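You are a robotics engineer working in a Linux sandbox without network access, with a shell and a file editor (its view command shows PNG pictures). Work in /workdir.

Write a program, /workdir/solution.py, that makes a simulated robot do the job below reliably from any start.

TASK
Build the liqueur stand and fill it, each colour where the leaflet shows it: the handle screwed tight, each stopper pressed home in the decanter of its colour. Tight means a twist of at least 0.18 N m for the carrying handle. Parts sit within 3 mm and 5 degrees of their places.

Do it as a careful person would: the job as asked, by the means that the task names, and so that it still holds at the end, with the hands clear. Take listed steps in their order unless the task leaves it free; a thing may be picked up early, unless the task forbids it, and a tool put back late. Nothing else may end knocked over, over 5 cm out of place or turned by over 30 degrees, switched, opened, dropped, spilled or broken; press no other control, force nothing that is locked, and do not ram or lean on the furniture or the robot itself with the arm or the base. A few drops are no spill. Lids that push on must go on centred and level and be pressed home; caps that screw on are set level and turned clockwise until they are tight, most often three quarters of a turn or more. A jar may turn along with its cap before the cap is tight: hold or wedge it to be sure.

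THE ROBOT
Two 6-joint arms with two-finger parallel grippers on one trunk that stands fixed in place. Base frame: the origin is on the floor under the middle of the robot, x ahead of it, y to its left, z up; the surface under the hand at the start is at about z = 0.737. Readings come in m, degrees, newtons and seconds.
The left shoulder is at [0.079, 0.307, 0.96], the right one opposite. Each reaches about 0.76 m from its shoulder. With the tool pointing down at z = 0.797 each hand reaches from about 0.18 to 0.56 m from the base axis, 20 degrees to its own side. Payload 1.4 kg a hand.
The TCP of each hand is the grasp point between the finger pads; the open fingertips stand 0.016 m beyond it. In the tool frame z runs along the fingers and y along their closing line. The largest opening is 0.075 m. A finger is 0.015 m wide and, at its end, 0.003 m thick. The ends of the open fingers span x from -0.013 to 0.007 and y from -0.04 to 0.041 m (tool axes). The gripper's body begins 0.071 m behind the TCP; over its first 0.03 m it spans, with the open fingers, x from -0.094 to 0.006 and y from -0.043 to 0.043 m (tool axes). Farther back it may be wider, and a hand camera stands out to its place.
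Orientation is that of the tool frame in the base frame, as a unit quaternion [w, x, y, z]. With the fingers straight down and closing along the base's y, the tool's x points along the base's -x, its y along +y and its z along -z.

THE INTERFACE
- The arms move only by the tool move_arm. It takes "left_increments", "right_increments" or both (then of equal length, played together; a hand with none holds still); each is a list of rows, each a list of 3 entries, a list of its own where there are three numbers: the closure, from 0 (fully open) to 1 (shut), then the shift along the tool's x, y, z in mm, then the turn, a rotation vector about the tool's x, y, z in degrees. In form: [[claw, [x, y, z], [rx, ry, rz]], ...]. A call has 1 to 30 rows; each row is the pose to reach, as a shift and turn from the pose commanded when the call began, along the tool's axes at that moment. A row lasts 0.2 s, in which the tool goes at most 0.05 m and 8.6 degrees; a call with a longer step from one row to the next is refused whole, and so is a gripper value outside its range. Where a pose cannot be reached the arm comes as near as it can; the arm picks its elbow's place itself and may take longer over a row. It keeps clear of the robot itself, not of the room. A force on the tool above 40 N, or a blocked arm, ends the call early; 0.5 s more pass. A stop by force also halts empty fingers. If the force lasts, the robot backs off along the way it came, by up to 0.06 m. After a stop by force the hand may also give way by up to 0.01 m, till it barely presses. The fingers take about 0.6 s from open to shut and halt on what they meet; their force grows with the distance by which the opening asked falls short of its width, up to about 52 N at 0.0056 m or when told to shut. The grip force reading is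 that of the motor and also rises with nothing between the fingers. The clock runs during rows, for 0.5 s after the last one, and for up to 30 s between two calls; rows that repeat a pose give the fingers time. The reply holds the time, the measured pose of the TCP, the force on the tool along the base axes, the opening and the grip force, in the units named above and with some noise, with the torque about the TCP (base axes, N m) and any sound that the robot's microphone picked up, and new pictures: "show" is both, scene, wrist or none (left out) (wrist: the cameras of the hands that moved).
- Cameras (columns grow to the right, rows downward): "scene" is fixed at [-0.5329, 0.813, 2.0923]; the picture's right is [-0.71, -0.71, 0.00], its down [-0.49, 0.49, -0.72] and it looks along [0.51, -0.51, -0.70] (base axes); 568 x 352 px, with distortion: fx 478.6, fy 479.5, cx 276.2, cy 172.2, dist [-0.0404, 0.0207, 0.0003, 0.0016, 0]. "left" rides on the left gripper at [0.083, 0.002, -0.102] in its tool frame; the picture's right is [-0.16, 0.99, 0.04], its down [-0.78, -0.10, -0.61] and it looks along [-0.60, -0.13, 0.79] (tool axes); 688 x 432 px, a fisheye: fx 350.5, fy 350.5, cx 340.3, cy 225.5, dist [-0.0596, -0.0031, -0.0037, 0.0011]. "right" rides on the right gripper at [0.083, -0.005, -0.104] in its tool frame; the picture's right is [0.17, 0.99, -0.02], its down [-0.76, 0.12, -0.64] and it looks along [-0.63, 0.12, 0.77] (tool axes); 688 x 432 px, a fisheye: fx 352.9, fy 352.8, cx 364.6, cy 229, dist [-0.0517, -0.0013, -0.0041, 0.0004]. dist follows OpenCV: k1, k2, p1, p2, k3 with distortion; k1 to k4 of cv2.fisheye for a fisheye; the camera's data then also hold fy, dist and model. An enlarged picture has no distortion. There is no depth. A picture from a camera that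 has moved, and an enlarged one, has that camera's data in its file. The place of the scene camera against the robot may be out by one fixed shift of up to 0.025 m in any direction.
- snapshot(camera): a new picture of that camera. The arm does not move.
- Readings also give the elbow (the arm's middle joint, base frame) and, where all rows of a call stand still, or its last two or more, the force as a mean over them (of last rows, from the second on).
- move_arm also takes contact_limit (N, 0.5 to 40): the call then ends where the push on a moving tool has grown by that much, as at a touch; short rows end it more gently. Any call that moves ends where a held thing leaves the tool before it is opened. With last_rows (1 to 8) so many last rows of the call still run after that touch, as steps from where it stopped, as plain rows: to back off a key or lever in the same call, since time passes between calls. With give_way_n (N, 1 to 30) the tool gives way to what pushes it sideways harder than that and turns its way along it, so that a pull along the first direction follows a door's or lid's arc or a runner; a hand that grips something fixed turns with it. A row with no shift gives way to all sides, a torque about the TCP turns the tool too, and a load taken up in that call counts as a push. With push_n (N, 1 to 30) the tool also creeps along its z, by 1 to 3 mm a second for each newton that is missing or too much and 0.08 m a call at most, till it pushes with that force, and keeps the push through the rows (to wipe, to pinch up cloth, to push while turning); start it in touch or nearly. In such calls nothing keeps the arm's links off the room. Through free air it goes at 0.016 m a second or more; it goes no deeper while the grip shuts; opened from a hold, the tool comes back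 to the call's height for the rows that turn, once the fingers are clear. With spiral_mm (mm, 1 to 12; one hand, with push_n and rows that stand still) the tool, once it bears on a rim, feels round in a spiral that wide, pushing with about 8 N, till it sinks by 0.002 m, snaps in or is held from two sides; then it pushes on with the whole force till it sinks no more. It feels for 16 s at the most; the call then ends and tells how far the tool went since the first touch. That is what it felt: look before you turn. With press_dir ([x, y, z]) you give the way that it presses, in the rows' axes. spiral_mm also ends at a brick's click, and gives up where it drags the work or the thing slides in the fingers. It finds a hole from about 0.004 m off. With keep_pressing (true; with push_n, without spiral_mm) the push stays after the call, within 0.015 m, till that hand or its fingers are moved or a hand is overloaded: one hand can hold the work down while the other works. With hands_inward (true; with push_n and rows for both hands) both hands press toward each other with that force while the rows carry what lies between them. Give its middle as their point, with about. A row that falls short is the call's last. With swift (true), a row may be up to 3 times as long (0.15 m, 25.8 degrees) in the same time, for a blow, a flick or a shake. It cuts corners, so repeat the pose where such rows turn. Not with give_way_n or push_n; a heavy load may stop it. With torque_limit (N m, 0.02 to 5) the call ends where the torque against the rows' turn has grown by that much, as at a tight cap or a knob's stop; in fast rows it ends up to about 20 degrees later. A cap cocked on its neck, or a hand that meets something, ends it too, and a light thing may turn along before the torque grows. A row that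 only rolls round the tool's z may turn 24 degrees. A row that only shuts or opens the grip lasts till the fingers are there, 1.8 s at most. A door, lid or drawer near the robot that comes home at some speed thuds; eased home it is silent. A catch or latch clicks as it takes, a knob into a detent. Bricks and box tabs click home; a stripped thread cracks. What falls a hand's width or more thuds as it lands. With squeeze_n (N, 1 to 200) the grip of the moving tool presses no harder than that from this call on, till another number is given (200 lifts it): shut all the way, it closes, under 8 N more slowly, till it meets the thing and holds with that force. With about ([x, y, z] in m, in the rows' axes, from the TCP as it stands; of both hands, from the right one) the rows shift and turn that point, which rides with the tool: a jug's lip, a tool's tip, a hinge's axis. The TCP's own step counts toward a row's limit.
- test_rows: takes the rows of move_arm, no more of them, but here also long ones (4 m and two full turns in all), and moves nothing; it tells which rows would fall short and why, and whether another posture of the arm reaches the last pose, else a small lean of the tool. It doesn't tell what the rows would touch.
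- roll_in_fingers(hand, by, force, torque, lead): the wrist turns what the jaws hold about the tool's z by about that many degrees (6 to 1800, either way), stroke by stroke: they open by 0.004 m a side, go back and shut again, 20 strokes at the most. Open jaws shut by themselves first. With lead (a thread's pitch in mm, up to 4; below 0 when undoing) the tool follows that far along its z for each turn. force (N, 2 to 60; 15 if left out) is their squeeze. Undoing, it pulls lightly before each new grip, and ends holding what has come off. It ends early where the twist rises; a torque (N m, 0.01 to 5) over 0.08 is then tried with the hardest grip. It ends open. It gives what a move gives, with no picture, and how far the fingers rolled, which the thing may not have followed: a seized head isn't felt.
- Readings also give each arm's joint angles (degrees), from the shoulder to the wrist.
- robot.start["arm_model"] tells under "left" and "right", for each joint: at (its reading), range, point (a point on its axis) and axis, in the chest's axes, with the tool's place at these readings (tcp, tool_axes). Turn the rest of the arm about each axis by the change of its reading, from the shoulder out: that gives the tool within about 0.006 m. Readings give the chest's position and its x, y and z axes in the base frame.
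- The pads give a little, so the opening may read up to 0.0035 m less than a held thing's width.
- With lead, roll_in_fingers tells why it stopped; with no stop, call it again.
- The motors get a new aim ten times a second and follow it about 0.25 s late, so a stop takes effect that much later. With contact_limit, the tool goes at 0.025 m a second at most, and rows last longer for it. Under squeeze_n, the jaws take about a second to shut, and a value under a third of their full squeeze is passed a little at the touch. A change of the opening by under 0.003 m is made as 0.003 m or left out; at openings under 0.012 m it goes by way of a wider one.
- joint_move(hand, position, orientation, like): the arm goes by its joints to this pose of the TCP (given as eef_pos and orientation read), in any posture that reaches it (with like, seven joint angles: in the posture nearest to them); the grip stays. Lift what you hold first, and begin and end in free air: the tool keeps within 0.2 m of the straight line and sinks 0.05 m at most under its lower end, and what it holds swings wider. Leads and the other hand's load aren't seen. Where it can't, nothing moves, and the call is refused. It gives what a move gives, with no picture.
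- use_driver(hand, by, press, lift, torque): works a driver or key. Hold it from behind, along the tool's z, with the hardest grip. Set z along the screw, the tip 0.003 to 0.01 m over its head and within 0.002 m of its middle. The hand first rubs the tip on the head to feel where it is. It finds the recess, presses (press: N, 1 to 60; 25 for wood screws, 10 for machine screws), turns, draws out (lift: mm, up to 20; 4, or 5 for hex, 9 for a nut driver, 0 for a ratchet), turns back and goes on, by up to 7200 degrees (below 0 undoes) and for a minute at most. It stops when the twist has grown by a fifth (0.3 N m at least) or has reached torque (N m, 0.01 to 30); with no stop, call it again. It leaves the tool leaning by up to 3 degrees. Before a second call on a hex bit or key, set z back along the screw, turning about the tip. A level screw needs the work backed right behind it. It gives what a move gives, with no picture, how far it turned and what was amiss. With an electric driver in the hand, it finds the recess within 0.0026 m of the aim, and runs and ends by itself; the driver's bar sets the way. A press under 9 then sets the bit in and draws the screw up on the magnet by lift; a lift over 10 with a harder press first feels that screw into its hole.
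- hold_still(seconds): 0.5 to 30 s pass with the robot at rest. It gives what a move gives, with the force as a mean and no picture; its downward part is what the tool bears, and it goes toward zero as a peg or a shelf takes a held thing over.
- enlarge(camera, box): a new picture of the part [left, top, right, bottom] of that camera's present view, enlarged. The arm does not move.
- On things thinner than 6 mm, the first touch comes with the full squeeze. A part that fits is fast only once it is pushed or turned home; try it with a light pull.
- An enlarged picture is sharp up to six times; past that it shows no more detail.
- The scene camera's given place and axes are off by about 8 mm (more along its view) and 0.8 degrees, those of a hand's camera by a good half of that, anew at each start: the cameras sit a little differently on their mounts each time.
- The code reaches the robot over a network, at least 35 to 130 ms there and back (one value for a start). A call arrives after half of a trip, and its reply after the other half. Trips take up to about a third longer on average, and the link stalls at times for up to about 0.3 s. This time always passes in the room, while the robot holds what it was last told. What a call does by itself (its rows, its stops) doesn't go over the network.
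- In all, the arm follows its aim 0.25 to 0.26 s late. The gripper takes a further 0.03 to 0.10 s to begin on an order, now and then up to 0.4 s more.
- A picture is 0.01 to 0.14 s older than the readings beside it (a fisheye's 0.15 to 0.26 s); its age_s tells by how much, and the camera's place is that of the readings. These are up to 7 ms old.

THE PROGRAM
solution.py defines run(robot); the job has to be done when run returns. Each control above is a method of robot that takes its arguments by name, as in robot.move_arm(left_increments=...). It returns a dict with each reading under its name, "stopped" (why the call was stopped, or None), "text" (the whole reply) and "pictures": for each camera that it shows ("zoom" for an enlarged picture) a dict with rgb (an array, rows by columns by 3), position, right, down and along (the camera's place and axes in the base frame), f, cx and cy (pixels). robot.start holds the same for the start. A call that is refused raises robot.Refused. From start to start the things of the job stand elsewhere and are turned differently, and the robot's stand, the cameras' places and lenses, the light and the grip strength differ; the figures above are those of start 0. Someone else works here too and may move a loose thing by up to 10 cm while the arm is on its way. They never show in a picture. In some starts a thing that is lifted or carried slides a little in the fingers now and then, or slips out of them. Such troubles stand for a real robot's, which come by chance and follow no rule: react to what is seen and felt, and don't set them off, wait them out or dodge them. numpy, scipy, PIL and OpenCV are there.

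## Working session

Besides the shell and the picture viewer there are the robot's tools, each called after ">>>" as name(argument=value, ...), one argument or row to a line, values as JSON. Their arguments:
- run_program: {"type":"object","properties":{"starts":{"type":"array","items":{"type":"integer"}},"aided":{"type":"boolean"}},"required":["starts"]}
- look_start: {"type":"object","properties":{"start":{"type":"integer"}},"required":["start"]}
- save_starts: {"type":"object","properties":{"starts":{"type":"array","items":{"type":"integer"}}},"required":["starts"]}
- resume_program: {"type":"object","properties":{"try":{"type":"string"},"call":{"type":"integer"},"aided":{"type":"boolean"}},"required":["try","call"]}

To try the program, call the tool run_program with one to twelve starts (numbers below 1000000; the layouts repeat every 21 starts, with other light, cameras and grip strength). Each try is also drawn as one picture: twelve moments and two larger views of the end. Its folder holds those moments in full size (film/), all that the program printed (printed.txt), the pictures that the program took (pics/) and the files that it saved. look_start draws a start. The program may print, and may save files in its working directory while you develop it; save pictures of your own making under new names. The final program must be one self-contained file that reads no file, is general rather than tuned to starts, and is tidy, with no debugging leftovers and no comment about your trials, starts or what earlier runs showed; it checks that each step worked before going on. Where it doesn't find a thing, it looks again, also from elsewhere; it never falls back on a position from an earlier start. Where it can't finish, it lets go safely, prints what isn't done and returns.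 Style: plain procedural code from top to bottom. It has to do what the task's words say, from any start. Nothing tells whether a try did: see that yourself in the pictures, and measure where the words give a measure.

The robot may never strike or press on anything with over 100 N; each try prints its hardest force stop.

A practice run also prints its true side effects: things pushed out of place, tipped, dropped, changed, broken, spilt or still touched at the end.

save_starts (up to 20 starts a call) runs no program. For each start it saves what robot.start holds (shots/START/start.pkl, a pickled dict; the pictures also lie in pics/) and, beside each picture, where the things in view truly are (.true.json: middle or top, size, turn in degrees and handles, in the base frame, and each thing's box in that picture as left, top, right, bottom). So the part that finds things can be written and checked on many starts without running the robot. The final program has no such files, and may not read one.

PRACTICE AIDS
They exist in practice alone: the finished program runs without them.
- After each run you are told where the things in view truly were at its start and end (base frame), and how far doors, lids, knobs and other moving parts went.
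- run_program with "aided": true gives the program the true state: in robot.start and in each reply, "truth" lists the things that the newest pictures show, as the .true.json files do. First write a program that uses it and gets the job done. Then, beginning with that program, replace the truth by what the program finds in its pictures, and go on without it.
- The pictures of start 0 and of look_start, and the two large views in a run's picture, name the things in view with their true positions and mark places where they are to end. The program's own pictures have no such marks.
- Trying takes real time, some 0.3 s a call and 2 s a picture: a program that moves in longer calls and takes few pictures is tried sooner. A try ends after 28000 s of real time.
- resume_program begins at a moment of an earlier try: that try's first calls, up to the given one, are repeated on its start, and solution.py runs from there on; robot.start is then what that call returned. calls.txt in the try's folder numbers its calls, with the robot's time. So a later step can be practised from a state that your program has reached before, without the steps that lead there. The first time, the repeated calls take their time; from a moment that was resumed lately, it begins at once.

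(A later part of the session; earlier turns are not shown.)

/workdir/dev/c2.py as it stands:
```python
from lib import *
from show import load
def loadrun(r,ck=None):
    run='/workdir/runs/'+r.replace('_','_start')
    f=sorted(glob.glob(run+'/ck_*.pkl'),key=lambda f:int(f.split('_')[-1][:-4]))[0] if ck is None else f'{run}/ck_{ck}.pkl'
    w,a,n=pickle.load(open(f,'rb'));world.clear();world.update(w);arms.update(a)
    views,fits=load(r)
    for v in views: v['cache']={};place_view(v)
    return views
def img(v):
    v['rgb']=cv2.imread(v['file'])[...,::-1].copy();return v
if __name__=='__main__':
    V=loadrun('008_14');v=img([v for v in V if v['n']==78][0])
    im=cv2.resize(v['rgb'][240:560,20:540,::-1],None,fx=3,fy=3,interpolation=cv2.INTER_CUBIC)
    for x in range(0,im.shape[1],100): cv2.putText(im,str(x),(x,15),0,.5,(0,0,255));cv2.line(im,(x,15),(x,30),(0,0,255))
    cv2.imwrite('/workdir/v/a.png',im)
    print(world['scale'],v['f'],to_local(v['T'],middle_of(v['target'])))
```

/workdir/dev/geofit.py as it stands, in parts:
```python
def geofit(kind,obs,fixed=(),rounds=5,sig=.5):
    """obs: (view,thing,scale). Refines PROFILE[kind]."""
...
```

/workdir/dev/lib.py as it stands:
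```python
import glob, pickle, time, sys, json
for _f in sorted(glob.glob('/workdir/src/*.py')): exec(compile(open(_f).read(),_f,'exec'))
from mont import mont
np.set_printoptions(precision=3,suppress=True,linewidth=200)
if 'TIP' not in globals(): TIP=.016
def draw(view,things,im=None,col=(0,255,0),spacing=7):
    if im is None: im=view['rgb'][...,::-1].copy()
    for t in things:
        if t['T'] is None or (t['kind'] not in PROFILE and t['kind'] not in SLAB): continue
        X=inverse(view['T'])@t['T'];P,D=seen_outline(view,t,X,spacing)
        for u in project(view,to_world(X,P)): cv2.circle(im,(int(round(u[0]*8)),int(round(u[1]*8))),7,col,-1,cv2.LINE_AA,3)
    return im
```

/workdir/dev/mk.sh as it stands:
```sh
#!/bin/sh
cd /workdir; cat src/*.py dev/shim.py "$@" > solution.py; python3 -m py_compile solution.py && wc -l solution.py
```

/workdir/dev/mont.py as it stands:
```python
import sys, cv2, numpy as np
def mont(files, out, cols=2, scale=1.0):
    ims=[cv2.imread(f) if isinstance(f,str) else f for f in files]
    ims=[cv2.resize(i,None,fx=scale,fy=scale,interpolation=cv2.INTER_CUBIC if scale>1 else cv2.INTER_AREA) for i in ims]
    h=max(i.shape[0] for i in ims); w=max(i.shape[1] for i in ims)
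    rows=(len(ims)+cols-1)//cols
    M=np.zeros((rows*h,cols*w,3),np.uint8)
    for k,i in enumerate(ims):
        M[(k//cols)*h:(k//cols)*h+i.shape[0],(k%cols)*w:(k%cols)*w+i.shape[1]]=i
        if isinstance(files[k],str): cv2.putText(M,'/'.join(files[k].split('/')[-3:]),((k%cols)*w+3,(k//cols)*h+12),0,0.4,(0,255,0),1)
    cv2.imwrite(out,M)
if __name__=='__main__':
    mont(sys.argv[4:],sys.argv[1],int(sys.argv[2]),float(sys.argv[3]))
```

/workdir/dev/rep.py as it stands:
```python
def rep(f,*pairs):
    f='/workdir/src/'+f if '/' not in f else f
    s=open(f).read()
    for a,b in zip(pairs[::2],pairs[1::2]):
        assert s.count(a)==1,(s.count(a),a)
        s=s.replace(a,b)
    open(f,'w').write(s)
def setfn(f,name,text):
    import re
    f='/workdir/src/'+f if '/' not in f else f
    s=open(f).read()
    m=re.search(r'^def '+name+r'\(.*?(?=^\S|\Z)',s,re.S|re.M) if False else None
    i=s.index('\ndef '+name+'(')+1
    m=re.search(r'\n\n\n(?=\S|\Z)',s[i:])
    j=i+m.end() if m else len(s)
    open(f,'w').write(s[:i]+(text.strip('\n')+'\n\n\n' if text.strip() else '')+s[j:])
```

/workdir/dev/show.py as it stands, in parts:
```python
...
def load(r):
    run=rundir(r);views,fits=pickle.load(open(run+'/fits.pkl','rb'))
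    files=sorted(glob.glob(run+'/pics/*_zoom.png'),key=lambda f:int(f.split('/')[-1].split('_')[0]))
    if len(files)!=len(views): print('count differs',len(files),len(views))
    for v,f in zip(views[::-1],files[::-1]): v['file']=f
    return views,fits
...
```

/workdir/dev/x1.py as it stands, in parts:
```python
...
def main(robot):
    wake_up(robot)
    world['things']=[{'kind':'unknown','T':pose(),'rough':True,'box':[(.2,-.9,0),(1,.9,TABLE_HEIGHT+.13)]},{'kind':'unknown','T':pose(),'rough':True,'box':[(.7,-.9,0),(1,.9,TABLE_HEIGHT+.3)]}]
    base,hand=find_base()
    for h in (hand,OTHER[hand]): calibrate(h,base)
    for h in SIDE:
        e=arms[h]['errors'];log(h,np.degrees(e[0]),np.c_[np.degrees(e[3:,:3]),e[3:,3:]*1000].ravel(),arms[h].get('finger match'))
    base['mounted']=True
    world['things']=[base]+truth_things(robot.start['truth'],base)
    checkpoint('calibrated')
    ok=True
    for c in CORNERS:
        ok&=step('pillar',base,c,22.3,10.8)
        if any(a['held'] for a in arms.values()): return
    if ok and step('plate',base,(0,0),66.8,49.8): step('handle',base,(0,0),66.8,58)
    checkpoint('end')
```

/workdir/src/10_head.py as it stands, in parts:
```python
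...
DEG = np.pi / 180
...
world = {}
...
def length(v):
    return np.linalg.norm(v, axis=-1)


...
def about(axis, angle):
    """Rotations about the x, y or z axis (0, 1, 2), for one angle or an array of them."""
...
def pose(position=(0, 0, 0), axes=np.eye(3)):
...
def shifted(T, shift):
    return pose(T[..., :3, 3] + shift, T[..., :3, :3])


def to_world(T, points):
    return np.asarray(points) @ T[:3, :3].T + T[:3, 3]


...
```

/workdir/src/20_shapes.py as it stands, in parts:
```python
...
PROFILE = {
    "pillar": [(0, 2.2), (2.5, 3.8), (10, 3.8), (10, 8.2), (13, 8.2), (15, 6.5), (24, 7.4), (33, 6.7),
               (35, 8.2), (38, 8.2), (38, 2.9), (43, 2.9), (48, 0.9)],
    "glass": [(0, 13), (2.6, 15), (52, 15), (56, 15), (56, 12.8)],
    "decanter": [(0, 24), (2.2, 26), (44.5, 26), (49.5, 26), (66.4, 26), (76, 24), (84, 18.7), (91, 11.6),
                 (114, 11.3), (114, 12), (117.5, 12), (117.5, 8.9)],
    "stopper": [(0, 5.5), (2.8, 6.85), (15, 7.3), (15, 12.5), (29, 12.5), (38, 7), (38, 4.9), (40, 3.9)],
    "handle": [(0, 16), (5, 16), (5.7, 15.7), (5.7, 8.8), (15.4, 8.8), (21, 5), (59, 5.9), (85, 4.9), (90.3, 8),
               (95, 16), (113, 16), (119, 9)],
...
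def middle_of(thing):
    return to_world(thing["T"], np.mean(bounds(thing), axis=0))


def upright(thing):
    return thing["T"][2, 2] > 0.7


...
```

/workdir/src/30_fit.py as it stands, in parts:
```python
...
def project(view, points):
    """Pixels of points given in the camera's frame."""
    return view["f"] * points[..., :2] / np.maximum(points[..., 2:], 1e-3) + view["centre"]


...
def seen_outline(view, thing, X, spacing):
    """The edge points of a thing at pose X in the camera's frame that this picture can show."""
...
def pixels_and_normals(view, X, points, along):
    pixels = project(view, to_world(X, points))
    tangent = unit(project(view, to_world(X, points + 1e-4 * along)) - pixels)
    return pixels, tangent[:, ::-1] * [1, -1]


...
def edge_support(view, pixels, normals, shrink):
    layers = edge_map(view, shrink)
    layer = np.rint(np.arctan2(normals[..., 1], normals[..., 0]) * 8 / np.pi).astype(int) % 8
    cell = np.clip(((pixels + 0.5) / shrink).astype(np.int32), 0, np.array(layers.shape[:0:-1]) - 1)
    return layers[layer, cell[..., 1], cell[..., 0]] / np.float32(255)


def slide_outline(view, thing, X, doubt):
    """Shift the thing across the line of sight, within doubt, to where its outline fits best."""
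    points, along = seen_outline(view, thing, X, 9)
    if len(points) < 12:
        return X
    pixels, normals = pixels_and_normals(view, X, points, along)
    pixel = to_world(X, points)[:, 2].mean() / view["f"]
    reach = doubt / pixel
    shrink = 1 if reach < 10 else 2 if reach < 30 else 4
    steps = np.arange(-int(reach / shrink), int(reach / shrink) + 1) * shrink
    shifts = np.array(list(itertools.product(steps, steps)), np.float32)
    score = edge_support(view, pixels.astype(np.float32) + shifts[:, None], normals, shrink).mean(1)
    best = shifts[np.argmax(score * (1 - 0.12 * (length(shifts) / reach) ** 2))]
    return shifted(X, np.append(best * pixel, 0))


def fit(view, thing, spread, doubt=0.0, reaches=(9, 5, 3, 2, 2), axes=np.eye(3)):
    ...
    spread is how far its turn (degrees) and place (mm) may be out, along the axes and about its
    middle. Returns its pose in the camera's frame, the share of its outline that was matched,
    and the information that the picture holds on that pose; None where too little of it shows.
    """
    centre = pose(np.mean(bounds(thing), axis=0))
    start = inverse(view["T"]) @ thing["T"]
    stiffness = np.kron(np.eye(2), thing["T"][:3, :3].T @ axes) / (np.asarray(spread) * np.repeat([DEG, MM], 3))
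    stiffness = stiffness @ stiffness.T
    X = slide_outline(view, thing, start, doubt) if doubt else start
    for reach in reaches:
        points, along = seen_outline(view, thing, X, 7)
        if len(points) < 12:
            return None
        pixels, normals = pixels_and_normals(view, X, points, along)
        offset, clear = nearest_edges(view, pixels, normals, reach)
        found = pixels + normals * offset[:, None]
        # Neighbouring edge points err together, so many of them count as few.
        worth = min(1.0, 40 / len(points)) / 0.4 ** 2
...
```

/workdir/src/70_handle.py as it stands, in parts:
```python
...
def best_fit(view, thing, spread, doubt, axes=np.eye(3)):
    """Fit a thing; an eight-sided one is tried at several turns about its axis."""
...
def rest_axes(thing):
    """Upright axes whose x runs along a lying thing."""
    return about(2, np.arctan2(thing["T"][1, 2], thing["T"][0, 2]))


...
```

View /workdir/v/a.png

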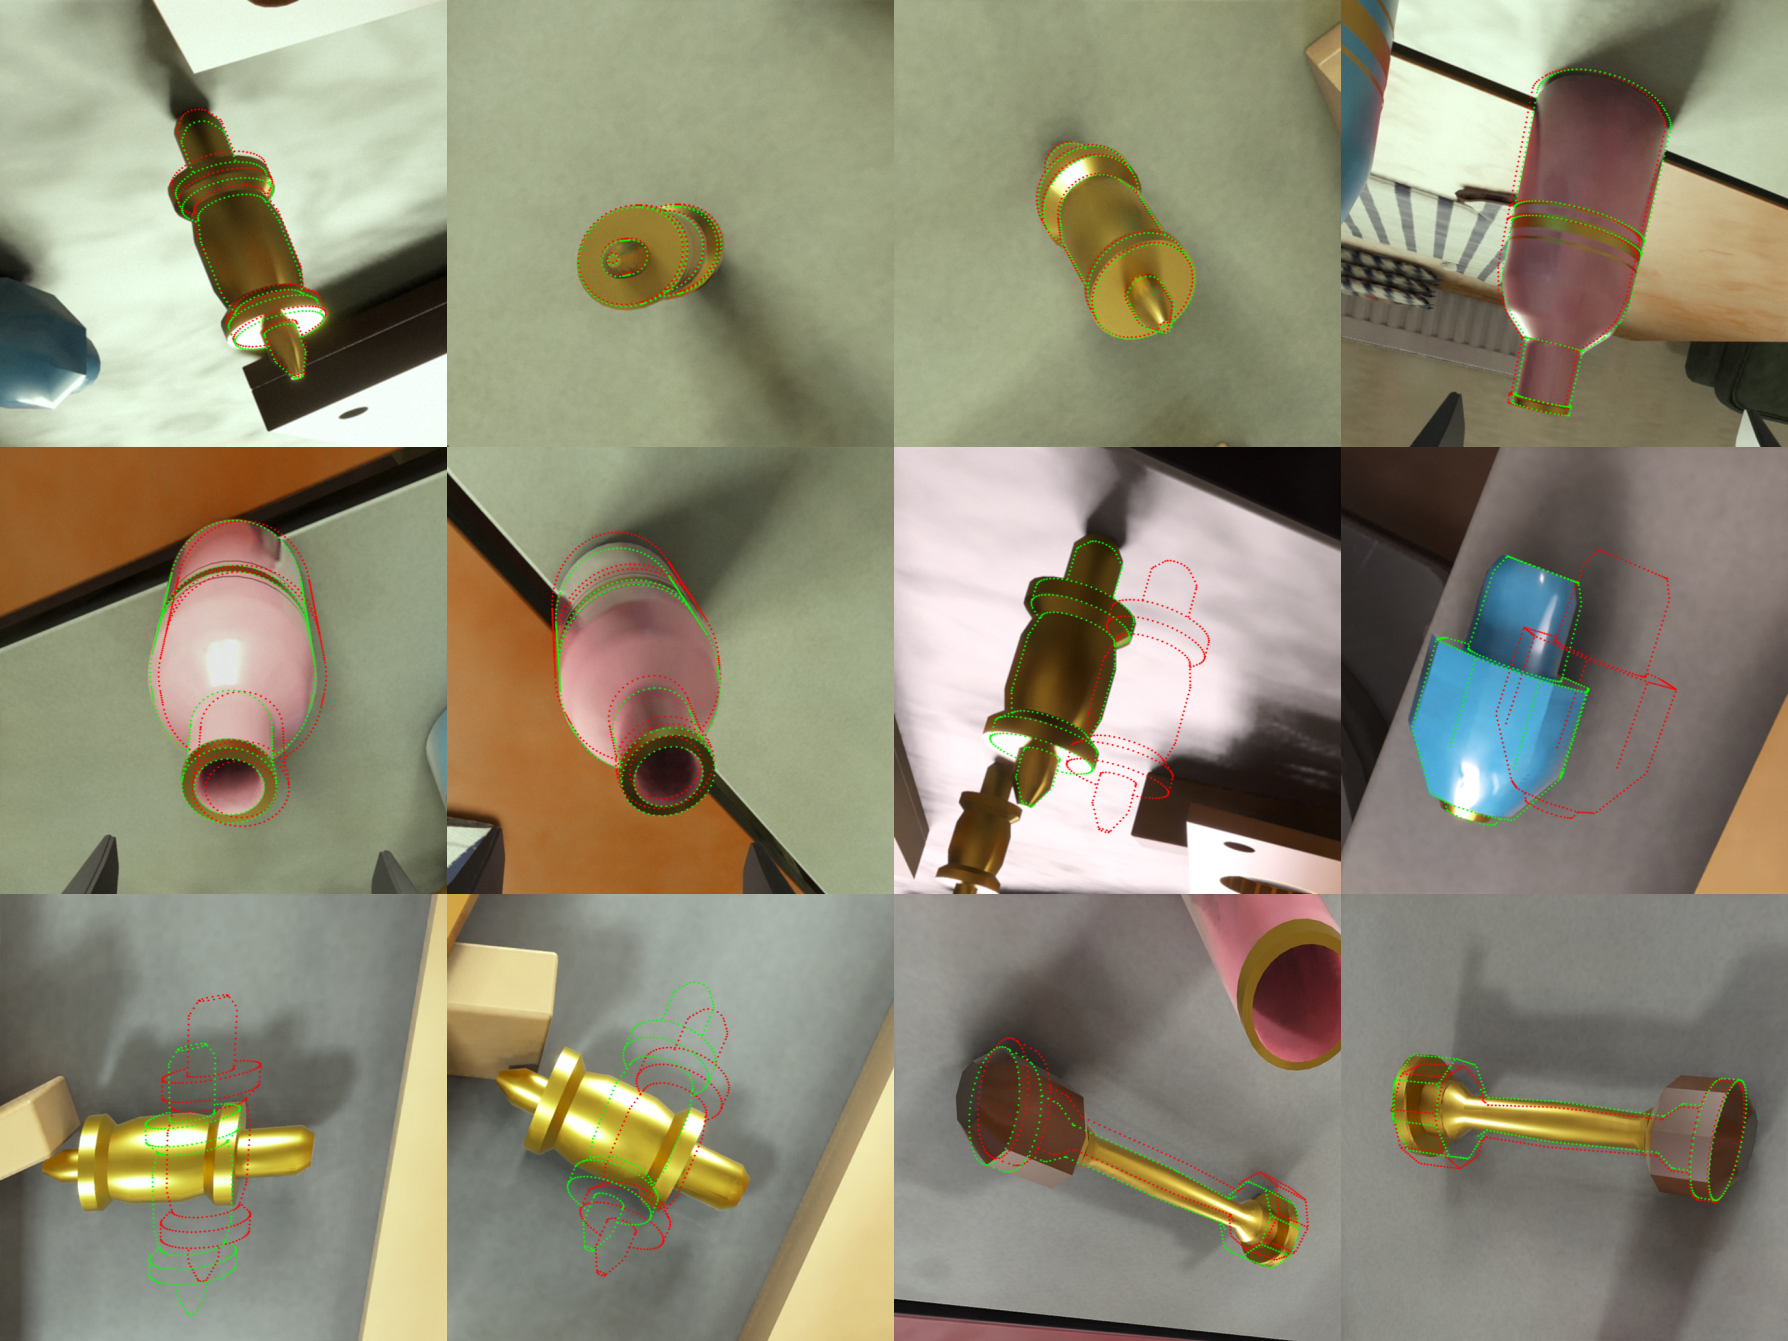

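```bash
cd /workdir/dev && grep -E "adjust|calibrate|REPLY" ../runs/008_start7/log.txt | cut -c1-150; cat > c3.py <<'E'
from c2 import *
import lib
exec(open('geofit.py').read())
PROFILE['pillar']=[(0,2.3),(2,3.8),(11,3.8),(11,8),(14,8),(16,6),(20,7),(30,7),(34,6),(36,8),(39,8),(39,2.8),(44,2.8),(48,0.8)]
obs={k:[] for k in('pillar','decanter')}
for s in (1,4,11,14,16,17,19):
    V=loadrun(f'008_{s}');world['things']=[]
    for v in V:
        if 'target' in v and v['target']['kind'] in obs and (s,v['n']) not in((4,77),(11,77),(17,75)):
            th=dict(v['target']);img(v);best=None
            for a in ([0] if upright(th) else range(0,360,15)):
                t=dict(th);c=middle_of(t)
                t['T']=pose(c,about(2,a*DEG))@pose(-c)@t['T']
                f=best_fit(v,t,((2,2,15) if upright(t) else (15,3,10))+(8,8,8),.012,rest_axes(t))
                if f and (not best or f['match']>best['match']): best=f
            v['cache']={}
            if best:
                th['T']=best['T']
                if best['match']>.15: obs[th['kind']].append((v,th,world['scale']))
ims=[]
for k,o in obs.items():
    n=len(PROFILE[k])
    for _ in range(2): geofit(k,o,fixed=[(0,0),(n-1,0)],sig=1)
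    for v,th,sc in o[::3][:6]: world['scale']=sc;ims.append(draw(v,[th]))
mont(ims,'/workdir/v/a.png',4,.65)
E
python3 c3.py
```

```text
[   6   14.3    11] > calibrate right base
[   9   18.6    16]    adjust [0.] 243.7 0.7597
[  12   21.0    19]    adjust [0.4 0.8] 247.1 0.7535
[  14   23.1    21]    adjust [0.9 1.8 0.4] 248.6 0.7504
[  16   27.4    25]    adjust [0.6 2.6 0.6 1.3] 249.2 0.7482
[  18   30.1    27]    adjust [1.  2.6 0.4 3.  1.8] 249.6 0.7487
[  20   32.4    30]    adjust [1.4 3.4 0.9 2.5 2.6 3.3] 249.8 0.748
[  22   37.2    34]    adjust [1.2 3.5 1.5 2.3 3.  5.2 2.8] 249.8 0.7476
[  24   42.9    38]    adjust [1.2 3.6 1.4 4.  2.2 6.  2.7 3.3] 250.2 0.7456
[  26   47.0    42]    adjust [1.8 3.4 2.  4.4 2.2 6.  2.8 3.  1.9] 250.3 0.7455
[  28   50.9    45]    adjust [2.2 3.3 2.3 4.7 2.3 6.2 2.1 3.2 2.5 3.8] 250.6 0.7452
[  28   50.9    45] < calibrate True cpu 1.2
[  38   64.2    59] > calibrate left base
[  42   71.9    65]    adjust [2.3 3.2 2.2 4.7 2.3 6.3 2.  3.1 2.6 3.9 0.3] 250.5 0.7448
[  44   78.4    70]    adjust [2.2 3.2 2.2 4.5 2.3 6.3 2.1 3.4 2.6 3.9 0.3 0.6] 250.3 0.7462
[  46   80.7    72]    adjust [3.2 2.2 4.5 2.3 6.3 2.1 3.5 2.6 3.9 0.4 0.9 1.1] 250.3 0.747
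[  48   85.2    76]    adjust [2.3 4.5 2.2 6.4 2.1 3.4 2.6 3.8 0.9 1.3 1.5 1.8] 250.6 0.7472
[  50   91.2    80]    adjust [4.5 2.2 6.4 2.1 3.4 2.6 3.9 0.8 1.3 2.5 2.  1.9] 250.5 0.7471
[  52   94.1    83]    adjust [2.4 6.3 2.1 3.6 2.6 4.  0.8 1.7 3.  1.6 2.  2.4] 250.2 0.7473
[  54   99.2    87]    adjust [6.2 2.1 3.7 2.6 4.  0.6 1.8 3.3 1.9 2.  2.4 1.7] 250.1 0.7472
[  56  104.7    91]    adjust [2.1 3.7 2.6 4.1 0.6 2.7 3.4 2.  1.7 2.4 1.5 2. ] 250.0 0.7473
[  59  112.3    96]    adjust [3.7 2.6 4.  1.  2.5 4.  2.  1.7 2.3 1.8 2.2 2.3] 250.1 0.7472
[  61  114.9    98]    adjust [2.6 4.  0.9 2.4 4.8 2.3 1.4 2.2 1.6 1.9 2.2 2. ] 250.1 0.7471
[  61  114.9    98] < calibrate True cpu 1.3
[  72  133.0   113]   adjust [2.6 4.  0.9 2.4 4.8 2.3 1.4 2.2 1.6 1.9 2.2 2. ] 250.1 0.7471
[  72  133.0   113] CHECKPOINT calibrated 72
pillar [0.47 0.82 0.57 0.27 0.82 0.54 0.34 0.29 0.64 0.52 0.65 0.2  0.63 0.49 0.51 0.59] [(-0.0, 2.53), (1.85, 3.71), (11.3, 3.71), (11.3, 8.31), (14.4, 8.31), (16.43, 6.31), (20.45, 7.35), (29.6, 7.35), (33.8, 6.35), (35.82, 8.36), (38.9, 8.36), (38.9, 2.97), (43.82, 2.97), (48.0, 0.98)]
pillar [0.75 0.83 0.77 0.26 0.84 0.8  0.22 0.28 0.79 0.73 0.87 0.5  0.83 0.66 0.62 0.6 ] [(-0.0, 2.76), (1.67, 3.86), (11.75, 3.86), (11.75, 8.5), (14.8, 8.5), (16.79, 6.49), (20.77, 7.51), (29.87, 7.51), (33.9, 6.49), (35.88, 8.51), (38.94, 8.51), (38.94, 3.01), (43.95, 3.01), (48.0, 0.99)]
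decanter [0.51 0.64 0.63 0.53 0.55 0.52 0.63 0.52 0.59 0.53 0.58 0.77 0.47 0.57 0.6  0.52 0.57 0.72 0.52 0.61 0.46] [(-0.0, 24.21), (2.05, 26.11), (44.88, 26.11), (49.94, 26.11), (68.7, 26.11), (78.83, 22.93), (82.05, 21.06), (91.35, 11.65), (113.88, 11.2), (113.88, 11.97), (117.5, 11.97), (117.5, 8.91)]
decanter [0.56 0.49 0.68 0.57 0.6  0.49 0.56 0.57 0.64 0.56 0.68 0.8  0.43 0.58 0.67 0.45 0.62 0.82 0.55 0.66 0.5 ] [(-0.0, 24.66), (1.75, 26.15), (45.27, 26.15), (50.33, 26.15), (68.61, 26.15), (79.37, 22.7), (81.62, 21.45), (91.48, 11.62), (113.83, 11.17), (113.83, 11.97), (117.5, 11.97), (117.5, 8.91)]
```

View /workdir/v/a.png

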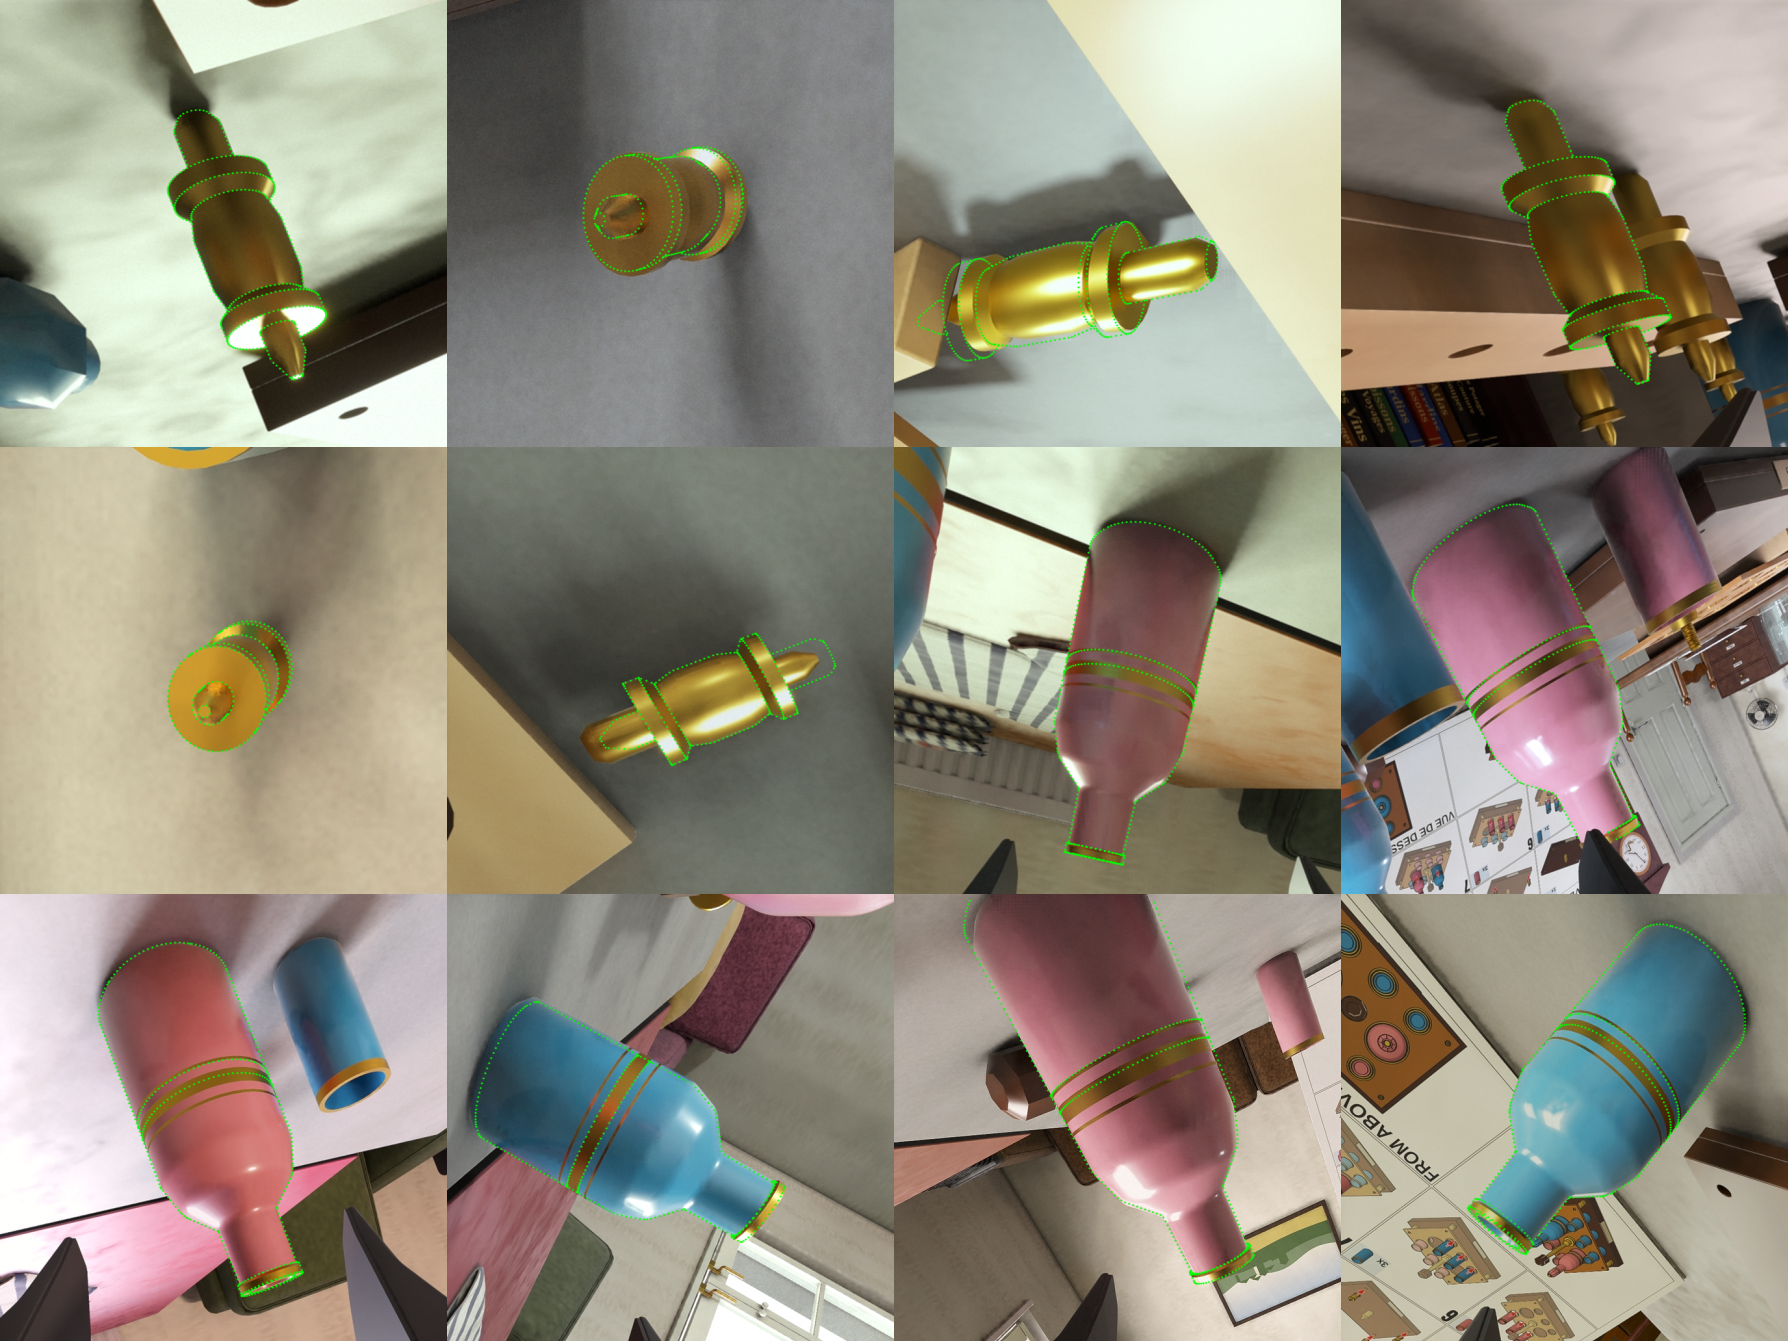

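```bash
cd /workdir/dev && python3 - <<'E'
from rep import *
rep('20_shapes.py','''[(0, 2.2), (2.5, 3.8), (10, 3.8), (10, 8.2), (13, 8.2), (15, 6.5), (24, 7.4), (33, 6.7),
               (35, 8.2), (38, 8.2), (38, 2.9), (43, 2.9), (48, 0.9)]''','''[(0, 2.6), (2, 3.9), (12, 3.9), (12, 8.5), (15, 8.5), (17, 6.5), (21, 7.5), (30, 7.5), (34, 6.5),
               (36, 8.5), (39, 8.5), (39, 3), (44, 3), (48, 1)]''',
'''[(0, 24), (2.2, 26), (44.5, 26), (49.5, 26), (66.4, 26), (76, 24), (84, 18.7), (91, 11.6),
                 (114, 11.3), (114, 12), (117.5, 12), (117.5, 8.9)]''','''[(0, 23.5), (3, 26), (50, 26), (56, 26), (70, 26), (82, 21), (92, 11.3), (114.5, 11.3),
                 (114.5, 12), (118, 12), (118, 9)]''','[(0, 13), (2.6, 15)','[(0, 12.5), (3, 15)','(0, 5.5), (2.8, 6.85)','(0, 5.5), (3, 6.9)',
'[(0, 16), (5, 16), (5.7, 15.7), (5.7, 8.8), (15.4, 8.8), (21, 5), (59, 5.9), (85, 4.9), (90.3, 8)','[(0, 16), (4.8, 16), (5.7, 15.3), (5.7, 9), (15.7, 9), (22, 5), (60, 6), (85, 5), (90, 8)')
E
cat > c3.py <<'E'
from c2 import *
exec(open('geofit.py').read())
obs={k:[] for k in('pillar','stopper','glass','decanter','handle')}
for s in (1,4,7,11,14,16,17,19):
    V=loadrun(f'008_{s}');base=world['things'][0];world['things']=[]
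    tr=[t for t in json.load(open(f'/workdir/shots/{s}/pics/000_scene.true.json'))['things'] if 'base' in t['name']]
    print('== start',s,base['T'][:3,3],world['scale']*244,tr[0]['size'] if tr else '')
    last=None
    for v in V:
        if 'target' in v and v['target']['kind'] in obs:
            th=dict(v['target']);img(v);best=None;c0=middle_of(th)
            for a in ([0] if upright(th) else range(0,360,15) if th['kind']=='pillar' else (0,180)):
                t=dict(th);c=middle_of(t)
                t['T']=pose(c,about(2,a*DEG))@pose(-c)@t['T']
                f=best_fit(v,t,((1,1,15) if upright(t) else (15,2,10))+(8,8,8),.012,rest_axes(t))
                if f: 
                    t['T']=f['T'];f=best_fit(v,t,((1,1,15) if upright(t) else (15,2,10))+(8,8,8),0,rest_axes(t))
                if f and (not best or f['match']>best['match']): best=f
            v['cache']={}
            if best:
                th['T']=best['T']
                if last!=th['kind']: print('\n',v['hand'][0],th['kind'][:4],(c0[:2]*1000).round(),end=' ');last=th['kind']
                print(f"| {best['match']:.2f}",((middle_of(th)-c0)*1000).round(1),end=' ')
                if best['match']>.5: obs[th['kind']].append((v,th,world['scale']))
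    print()
for k in('pillar','decanter','handle'): geofit(k,obs[k],fixed=[(0,0),(len(PROFILE[k])-1,0)])
E
python3 c3.py
```

```text
== start 1 [0.576 0.052 0.743] 251.64778382283498 [0.251, 0.179, 0.069]

 l pill [430. 215.] | 0.75 [-0.6  1.5  0.6] | 0.82 [ 0.1  0.5 -0.3] | 0.78 [-0.2  0.1  0.1] 
 l stop [384. 166.] | 0.82 [-0.5  0.9 -0.3] | 0.73 [-0.1  2.6  0.5] | 0.80 [-0.6 -0.2 -0.1] 
 r glas [ 483. -108.] | 0.79 [ 2.5 -0.4  0.3] | 0.86 [ 2.2 -0.8 -0.7] | 0.86 [ 1.6 -0.9 -1.6] 
 r deca [ 523. -409.] | 0.51 [ 2.8 -2.6 -0.4] | 0.47 [ 3.  -0.1 -2.6] | 0.45 [ 3.5 -1.4 -1.6] 
 r hand [ 463. -197.] | 0.78 [3.  0.1 0.2] | 0.66 [ 1.8 -1.3 -0.7] | 0.69 [ 2.1 -0.8 -1.6] 
== start 4 [ 0.588 -0.051  0.746] 237.7155208391582 [0.238, 0.17, 0.065]

 l pill [486. 109.] | 0.82 [-1.  -1.4 -1.8] | 0.41 [-0.3 -1.2 -0.1] | 0.78 [-1.  -1.5  0.7] 
 l stop [433.  75.] | 0.48 [-0.  -1.3  0.3] | 0.77 [-0.5 -0.5  0.1] | 0.78 [-0.4 -0.5  0.7] 
 r glas [ 490. -377.] | 0.58 [ 4.   0.8 -0.6] | 0.83 [2.5 0.6 1.1] | 0.89 [ 2.5 -0.5 -1.1] 
 r deca [ 527. -284.] | 0.49 [ 2.2  0.1 -0. ] | 0.27 [ 4.6  2.7 -2.6] | 0.47 [ 2.7  0.5 -3. ] 
 r hand [ 755. -258.] | 0.74 [2.7 0.7 0.1] | 0.58 [2.8 3.2 0. ] | 0.75 [ 2.8  0.9 -0.5] 
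== start 7 [ 0.558 -0.136  0.747] 250.06741845235803 [0.25, 0.179, 0.069]

 l pill [433. 349.] | 0.29 [-12.3  -4.4  -4.1] | 0.79 [-12.   -2.1  -0.5] | 0.78 [-12.1  -3.    0.1] 
 l stop [299. 284.] | 0.34 [-5.3  6.5 -3.4] | 0.76 [-12.2  -7.7  -0.4] | 0.80 [-11.6  -7.5   0.3] 
 r glas [ 499. -354.] | 0.62 [ 6.5  0.8 -1.6] | 0.30 [ 8.6 -0.9 -7.3] | 0.87 [ 7.7 -1.6  0.3] 
 r deca [ 420. -564.] | 0.44 [11.  -4.4 -0.8] | 0.43 [14.7 -5.8 -2. ] | 0.46 [15.2 -3.9 -2.8] 
 r hand [ 563. -544.] | 0.67 [12.2  0.8 -0.5] | 0.70 [12.2  1.2 -0.9] | 0.71 [9.6 1.8 3.1] 
== start 11 [0.477 0.334 0.739] 243.46785928052043 [0.244, 0.174, 0.067]

 l pill [391. 592.] | 0.81 [-0.   2.1 -0.7] | 0.82 [-0.1  2.  -0. ] | 0.80 [ 0.1  0.7 -1.7] 
 l stop [376. 693.] | 0.38 [ 0.3  2.7 -2.1] | 0.84 [ 0.1  3.1 -0.4] | 0.72 [-1.1  2.2 -0.1] 
 r glas [451. -77.] | 0.84 [ 1.1 -0.3 -2.4] | 0.91 [ 1.1  0.8 -1.6] | 0.88 [ 1.3  0.5 -1.4] 
 l deca [591.  98.] | 0.59 [ 2.9 -0.4 -1.1] | 0.58 [ 1.2  1.7 -0.3] | 0.47 [-1.8 -1.1  2.8] 
 l hand [405.   4.] | 0.87 [ 1.7 -1.1 -0.4] | 0.50 [ 2.1  1.3 -0.4] | 0.85 [ 1.6 -0.  -1.2] 
== start 14 [ 0.543 -0.16   0.751] 257.67649609955674 [0.258, 0.184, 0.071]

 l pill [522. 165.] | 0.78 [6.1 0.2 1.9] | 0.83 [ 6.8 -0.2  1.5] | 0.83 [7.1 0.4 1. ] 
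 l stop [402. 188.] | 0.82 [6.2 4.  0.4] | 0.87 [6.2 5.4 0.1] | 0.83 [6.  4.9 0.5] 
 r glas [ 471. -373.] | 0.81 [-4.7  1.6 -0.1] | 0.89 [-4.6  1.2  0.4] | 0.93 [-3.9  1.4 -0.3] 
 r deca [ 476. -629.] | 0.44 [-5.7 -0.4  1.3] | 0.40 [-4.7  3.5  1.6] | 0.59 [-9.   0.8 -1. ] 
 r hand [ 629. -580.] | 0.30 [-8.7 -2.   2. ] | 0.77 [-8.2 -3.2 -0.2] | 0.74 [-7.  -0.1  0.7] 
== start 16 [ 0.555 -0.075  0.738] 250.27280177898788 [0.25, 0.178, 0.069]

 l pill [465. 250.] | 0.78 [-0.4  2.4 -0.5] | 0.86 [-1.3  2.8  1. ] | 0.78 [ 1.3  1.3 -0.6] 
 r stop [ 428. -217.] | 0.71 [ 0.1 -0.9  1. ] | 0.73 [-0.4  1.4  1.1] | 0.75 [-1.  -1.4 -0.6] 
 r glas [ 488. -257.] | 0.80 [0.9 0.6 0.1] | 0.79 [ 1.4 -1.7  0.4] | 0.74 [ 0.3 -2.  -0.8] 
 r deca [ 513. -408.] | 0.49 [ 2.5 -0.5  0.1] | 0.55 [1.3 0.2 0.3] | 0.37 [ 3.6  1.  -4.1] 
 r hand [ 660. -427.] | 0.68 [ 1.4  0.8 -0.9] | 0.80 [ 1.9  0.2 -0.1] | 0.83 [ 1.7 -1.7 -0.5] 
== start 17 [0.639 0.028 0.734] 228.79759919956604 [0.229, 0.163, 0.063]

 l pill [485.   8.] | 0.73 [-0.8 -0.1  0.1] | 0.84 [-2.1 -0.2  2.2] | 0.83 [-1.2 -0.7  0.7] 
 l stop [468. 388.] | 0.26 [-4.9  5.8  2. ] | 0.20 [-1.5  3.1 -0.2] | 0.25 [-2.8 10.1  4.1] 
 r glas [481. -39.] | 0.40 [ 0.9  3.3 -0.2] | 0.48 [ 1.3 -0.1 -2. ] | 0.81 [-0.4 -0.4 -2.2] 
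 r deca [ 672. -162.] | 0.37 [-4.9 -2.2 -0.8] | 0.62 [-0.1 -0.2 -0.8] | 0.40 [ 0.1  1.8 -5.5] 
 r hand [ 535. -367.] | 0.82 [-1.  -0.   0.1] | 0.82 [-0.6  0.7 -0.1] | 0.80 [ 0.1  0.2 -0.9] 
== start 19 [ 0.548 -0.09   0.746] 252.72173998990954 [0.253, 0.18, 0.069]

 l pill [405.  58.] | 0.73 [ 0.5 -0.9  1.3] | 0.79 [-0.3 -1.2  1.1] | 0.75 [ 0.2 -0.2  1.6] 
 l stop [287. 192.] | 0.83 [-2.8 -0.7  0.6] | 0.81 [-3.  -0.8  0.8] | 0.81 [-2.4 -0.1  0.5] 
 r glas [ 496. -405.] | 0.54 [ 1.1 -0.9 -0.6] | 0.93 [ 2.3 -0.2 -0. ] | 0.86 [2.3 0.3 0.5] 
 r deca [ 405. -313.] | 0.53 [ 1.9 -1.6 -0.2] | 0.43 [ 3.9 -0.6 -2.2] | 0.40 [-1.3  1.3 -2.8] 
 r hand [ 562. -318.] | 0.45 [ 1.2 -0.7 -0.6] | 0.75 [ 2.   0.8 -0.7] | 0.74 [ 2.   0.9 -0. ] 
pillar [0.79 0.82 0.8  0.83 0.78 0.79 0.78 0.8  0.82 0.8  0.78 0.82 0.84 0.77 0.87 0.77 0.72 0.83 0.83 0.73 0.8  0.77] [(-0.0, 2.53), (2.18, 3.95), (11.98, 3.95), (11.98, 8.45), (15.01, 8.45), (17.0, 6.46), (20.95, 7.45), (30.03, 7.45), (33.99, 6.44), (35.95, 8.45), (38.99, 8.45), (38.99, 2.99), (44.02, 2.99), (48.0, 0.98)]
decanter [0.76 0.59 0.8  0.74 0.77 0.79 0.79] [(0.0, 22.96), (4.03, 25.95), (47.8, 25.95), (55.78, 25.95), (69.72, 25.95), (81.85, 21.92), (92.23, 11.31), (114.14, 11.31), (114.14, 11.85), (118.0, 11.85), (118.0, 8.83)]
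handle [0.78 0.68 0.73 0.75 0.57 0.76 0.67 0.74 0.72 0.88 0.85 0.79 0.77 0.67 0.81 0.82 0.82 0.83 0.85 0.75 0.78] [(0.0, 15.97), (4.8, 15.97), (5.62, 15.44), (5.62, 8.92), (15.52, 8.92), (21.64, 4.91), (59.93, 5.9), (84.82, 4.9), (89.85, 7.91), (94.93, 16.04), (113.01, 16.04), (119.0, 9.0)]
```

```bash
cd /workdir/dev && python3 - <<'E'
from rep import *
rep('20_shapes.py','''[(0, 23.5), (3, 26), (50, 26), (56, 26), (70, 26), (82, 21), (92, 11.3), (114.5, 11.3),
                 (114.5, 12), (118, 12), (118, 9)]''','''[(0, 23), (4, 26), (48, 26), (56, 26), (70, 26), (82, 22), (92, 11.3), (114, 11.3),
                 (114, 11.9), (118, 11.9), (118, 8.9)]''','(0, 2.6), (2, 3.9), (12, 3.9)','(0, 2.5), (2.2, 4), (12, 4)')
setfn('30_fit.py','slide_outline','''
def slide_outline(view, thing, X, doubt, ways):
    """Shift the thing along two ways (camera frame), within doubt, to where its outline fits best."""
    points, along = seen_outline(view, thing, X, 9)
    if len(points) < 12:
        return X
    normals = pixels_and_normals(view, X, points, along)[1]
    points = to_world(X, points)
    pixel = points[:, 2].mean() / view["f"]
    shrink = 1 if doubt < 10 * pixel else 2 if doubt < 30 * pixel else 4
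    steps = np.linspace(-doubt, doubt, 2 * int(doubt / pixel / shrink) + 3)
    shifts = np.array(list(itertools.product(steps, steps))) @ ways.T
    score = edge_support(view, project(view, points + shifts[:, None]), normals, shrink).mean(1)
    return shifted(X, shifts[np.argmax(score * (1 - 0.12 * (length(shifts) / doubt) ** 2))])
''')
rep('30_fit.py','''    X = slide_outline(view, thing, start, doubt) if doubt else start
''','''    loosest = view["T"][:3, :3].T @ axes[:, np.argsort(spread[3:])[1:]]
    X = slide_outline(view, thing, start, doubt, loosest) if doubt else start
''')
rep('/workdir/dev/x1.py',"22.3,10.8)","22.3,10.3)","66.8,49.8","66.8,49.5")
E
./mk.sh dev/x1.py
```

```text
1322 solution.py
```

>>> run_program(
  starts=[0,3],
  aided=true,
)

```text
start 0: the program ran to its end; ended at 339 s after 242 calls; force stops 0; side effects: the hand isn't clear of liqueur handle; picture: runs/009_start0/film.png
truly, at the start (base frame, m): liqueur stand base middle [0.467, -0.036, 0.771], turned -89.0 degrees; brass pillar middle [0.402, 0.407, 0.761], turned -72.0 degrees; brass pillar middle [0.289, 0.084, 0.761], turned 51.0 degrees; brass pillar middle [0.328, 0.021, 0.761], turned -171.0 degrees; brass pillar middle [0.307, -0.105, 0.761], turned -133.0 degrees; gallery plate middle [0.509, 0.263, 0.76], turned 103.0 degrees; opaline glass middle [0.408, -0.342, 0.765], turned 113.0 degrees; opaline glass middle [0.365, -0.295, 0.765], turned 34.0 degrees; opaline glass middle [0.621, -0.451, 0.765], turned -155.0 degrees; opaline glass middle [0.332, -0.371, 0.765], turned -56.0 degrees; opaline glass middle [0.613, -0.141, 0.765], turned 146.0 degrees; opaline glass middle [0.32, -0.063, 0.765], turned -49.0 degrees; opaline decanter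 middle [0.699, -0.434, 0.796], turned 141.0 degrees; opaline decanter middle [0.598, -0.034, 0.796], turned 175.0 degrees; carrying handle middle [0.571, -0.555, 0.753], turned -87.0 degrees; stopper middle [0.283, 0.41, 0.75], turned -74.0 degrees
truly, at the end (base frame, m): liqueur stand base middle [0.467, -0.036, 0.771], turned -89.0 degrees; brass pillar middle [0.534, 0.067, 0.772], turned 54.0 degrees; brass pillar middle [0.4, -0.139, 0.772], turned 164.0 degrees; brass pillar middle [0.536, -0.137, 0.772], turned 168.0 degrees; brass pillar middle [0.398, 0.066, 0.772], turned 52.0 degrees; gallery plate middle [0.467, -0.036, 0.789], turned 90.0 degrees; opaline glass middle [0.408, -0.342, 0.765], turned 113.0 degrees; opaline glass middle [0.365, -0.295, 0.765], turned 34.0 degrees; opaline glass middle [0.621, -0.451, 0.765], turned -155.0 degrees; opaline glass middle [0.332, -0.371, 0.765], turned -56.0 degrees; opaline glass middle [0.613, -0.141, 0.765], turned 146.0 degrees; opaline glass middle [0.32, -0.063, 0.765], turned -49.0 degrees; opaline decanter middle [0.699, -0.434, 0.796], turned 141.0 degrees; opaline decanter middle [0.598, -0.034, 0.796], turned 175.0 degrees; carrying handle middle [0.571, -0.555, 0.753], turned -87.0 degrees; stopper middle [0.283, 0.41, 0.75], turned -74.0 degrees

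start 3: the program ran to its end; ended at 318 s after 226 calls; force stops 0; side effects: the hand isn't clear of liqueur gallery; picture: runs/009_start3/film.png
truly, at the start (base frame, m): liqueur stand base middle [0.505, -0.109, 0.782], turned -170.0 degrees; brass pillar middle [0.345, -0.061, 0.772], turned -50.0 degrees; brass pillar middle [0.283, -0.043, 0.772], turned -75.0 degrees; brass pillar middle [0.417, 0.431, 0.772], turned 99.0 degrees; brass pillar middle [0.504, 0.058, 0.772], turned 47.0 degrees; gallery plate middle [0.459, 0.294, 0.775], turned -86.0 degrees; opaline glass middle [0.598, -0.257, 0.776], turned 20.0 degrees; opaline glass middle [0.343, -0.396, 0.776], turned -3.0 degrees; opaline glass middle [0.383, -0.454, 0.776], turned -102.0 degrees; opaline glass middle [0.371, 0.031, 0.776], turned 3.0 degrees; opaline glass middle [0.415, -0.389, 0.776], turned 30.0 degrees; opaline glass middle [0.422, -0.256, 0.776], turned -105.0 degrees; opaline decanter middle [0.556, 0.079, 0.807], turned 95.0 degrees; opaline decanter middle [0.518, -0.266, 0.807], turned 83.0 degrees; carrying handle middle [0.679, -0.332, 0.764], turned -62.0 degrees; stopper middle [0.509, 0.125, 0.761], turned -50.0 degrees
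truly, at the end (base frame, m): liqueur stand base middle [0.505, -0.108, 0.782], turned -170.0 degrees; brass pillar middle [0.393, -0.06, 0.783], turned 160.0 degrees; brass pillar middle [0.416, -0.192, 0.783], turned 88.0 degrees; brass pillar middle [0.594, -0.024, 0.783], turned 127.0 degrees; brass pillar middle [0.617, -0.157, 0.783], turned 86.0 degrees; gallery plate middle [0.504, -0.108, 0.8], turned -170.0 degrees; opaline glass middle [0.598, -0.257, 0.776], turned 20.0 degrees; opaline glass middle [0.343, -0.396, 0.776], turned -3.0 degrees; opaline glass middle [0.383, -0.454, 0.776], turned -102.0 degrees; opaline glass middle [0.371, 0.031, 0.776], turned 3.0 degrees; opaline glass middle [0.415, -0.389, 0.776], turned 30.0 degrees; opaline glass middle [0.422, -0.256, 0.776], turned -105.0 degrees; opaline decanter middle [0.556, 0.079, 0.807], turned 95.0 degrees; opaline decanter middle [0.518, -0.266, 0.807], turned 83.0 degrees; carrying handle middle [0.679, -0.332, 0.764], turned -62.0 degrees; stopper middle [0.509, 0.125, 0.761], turned -50.0 degrees
```

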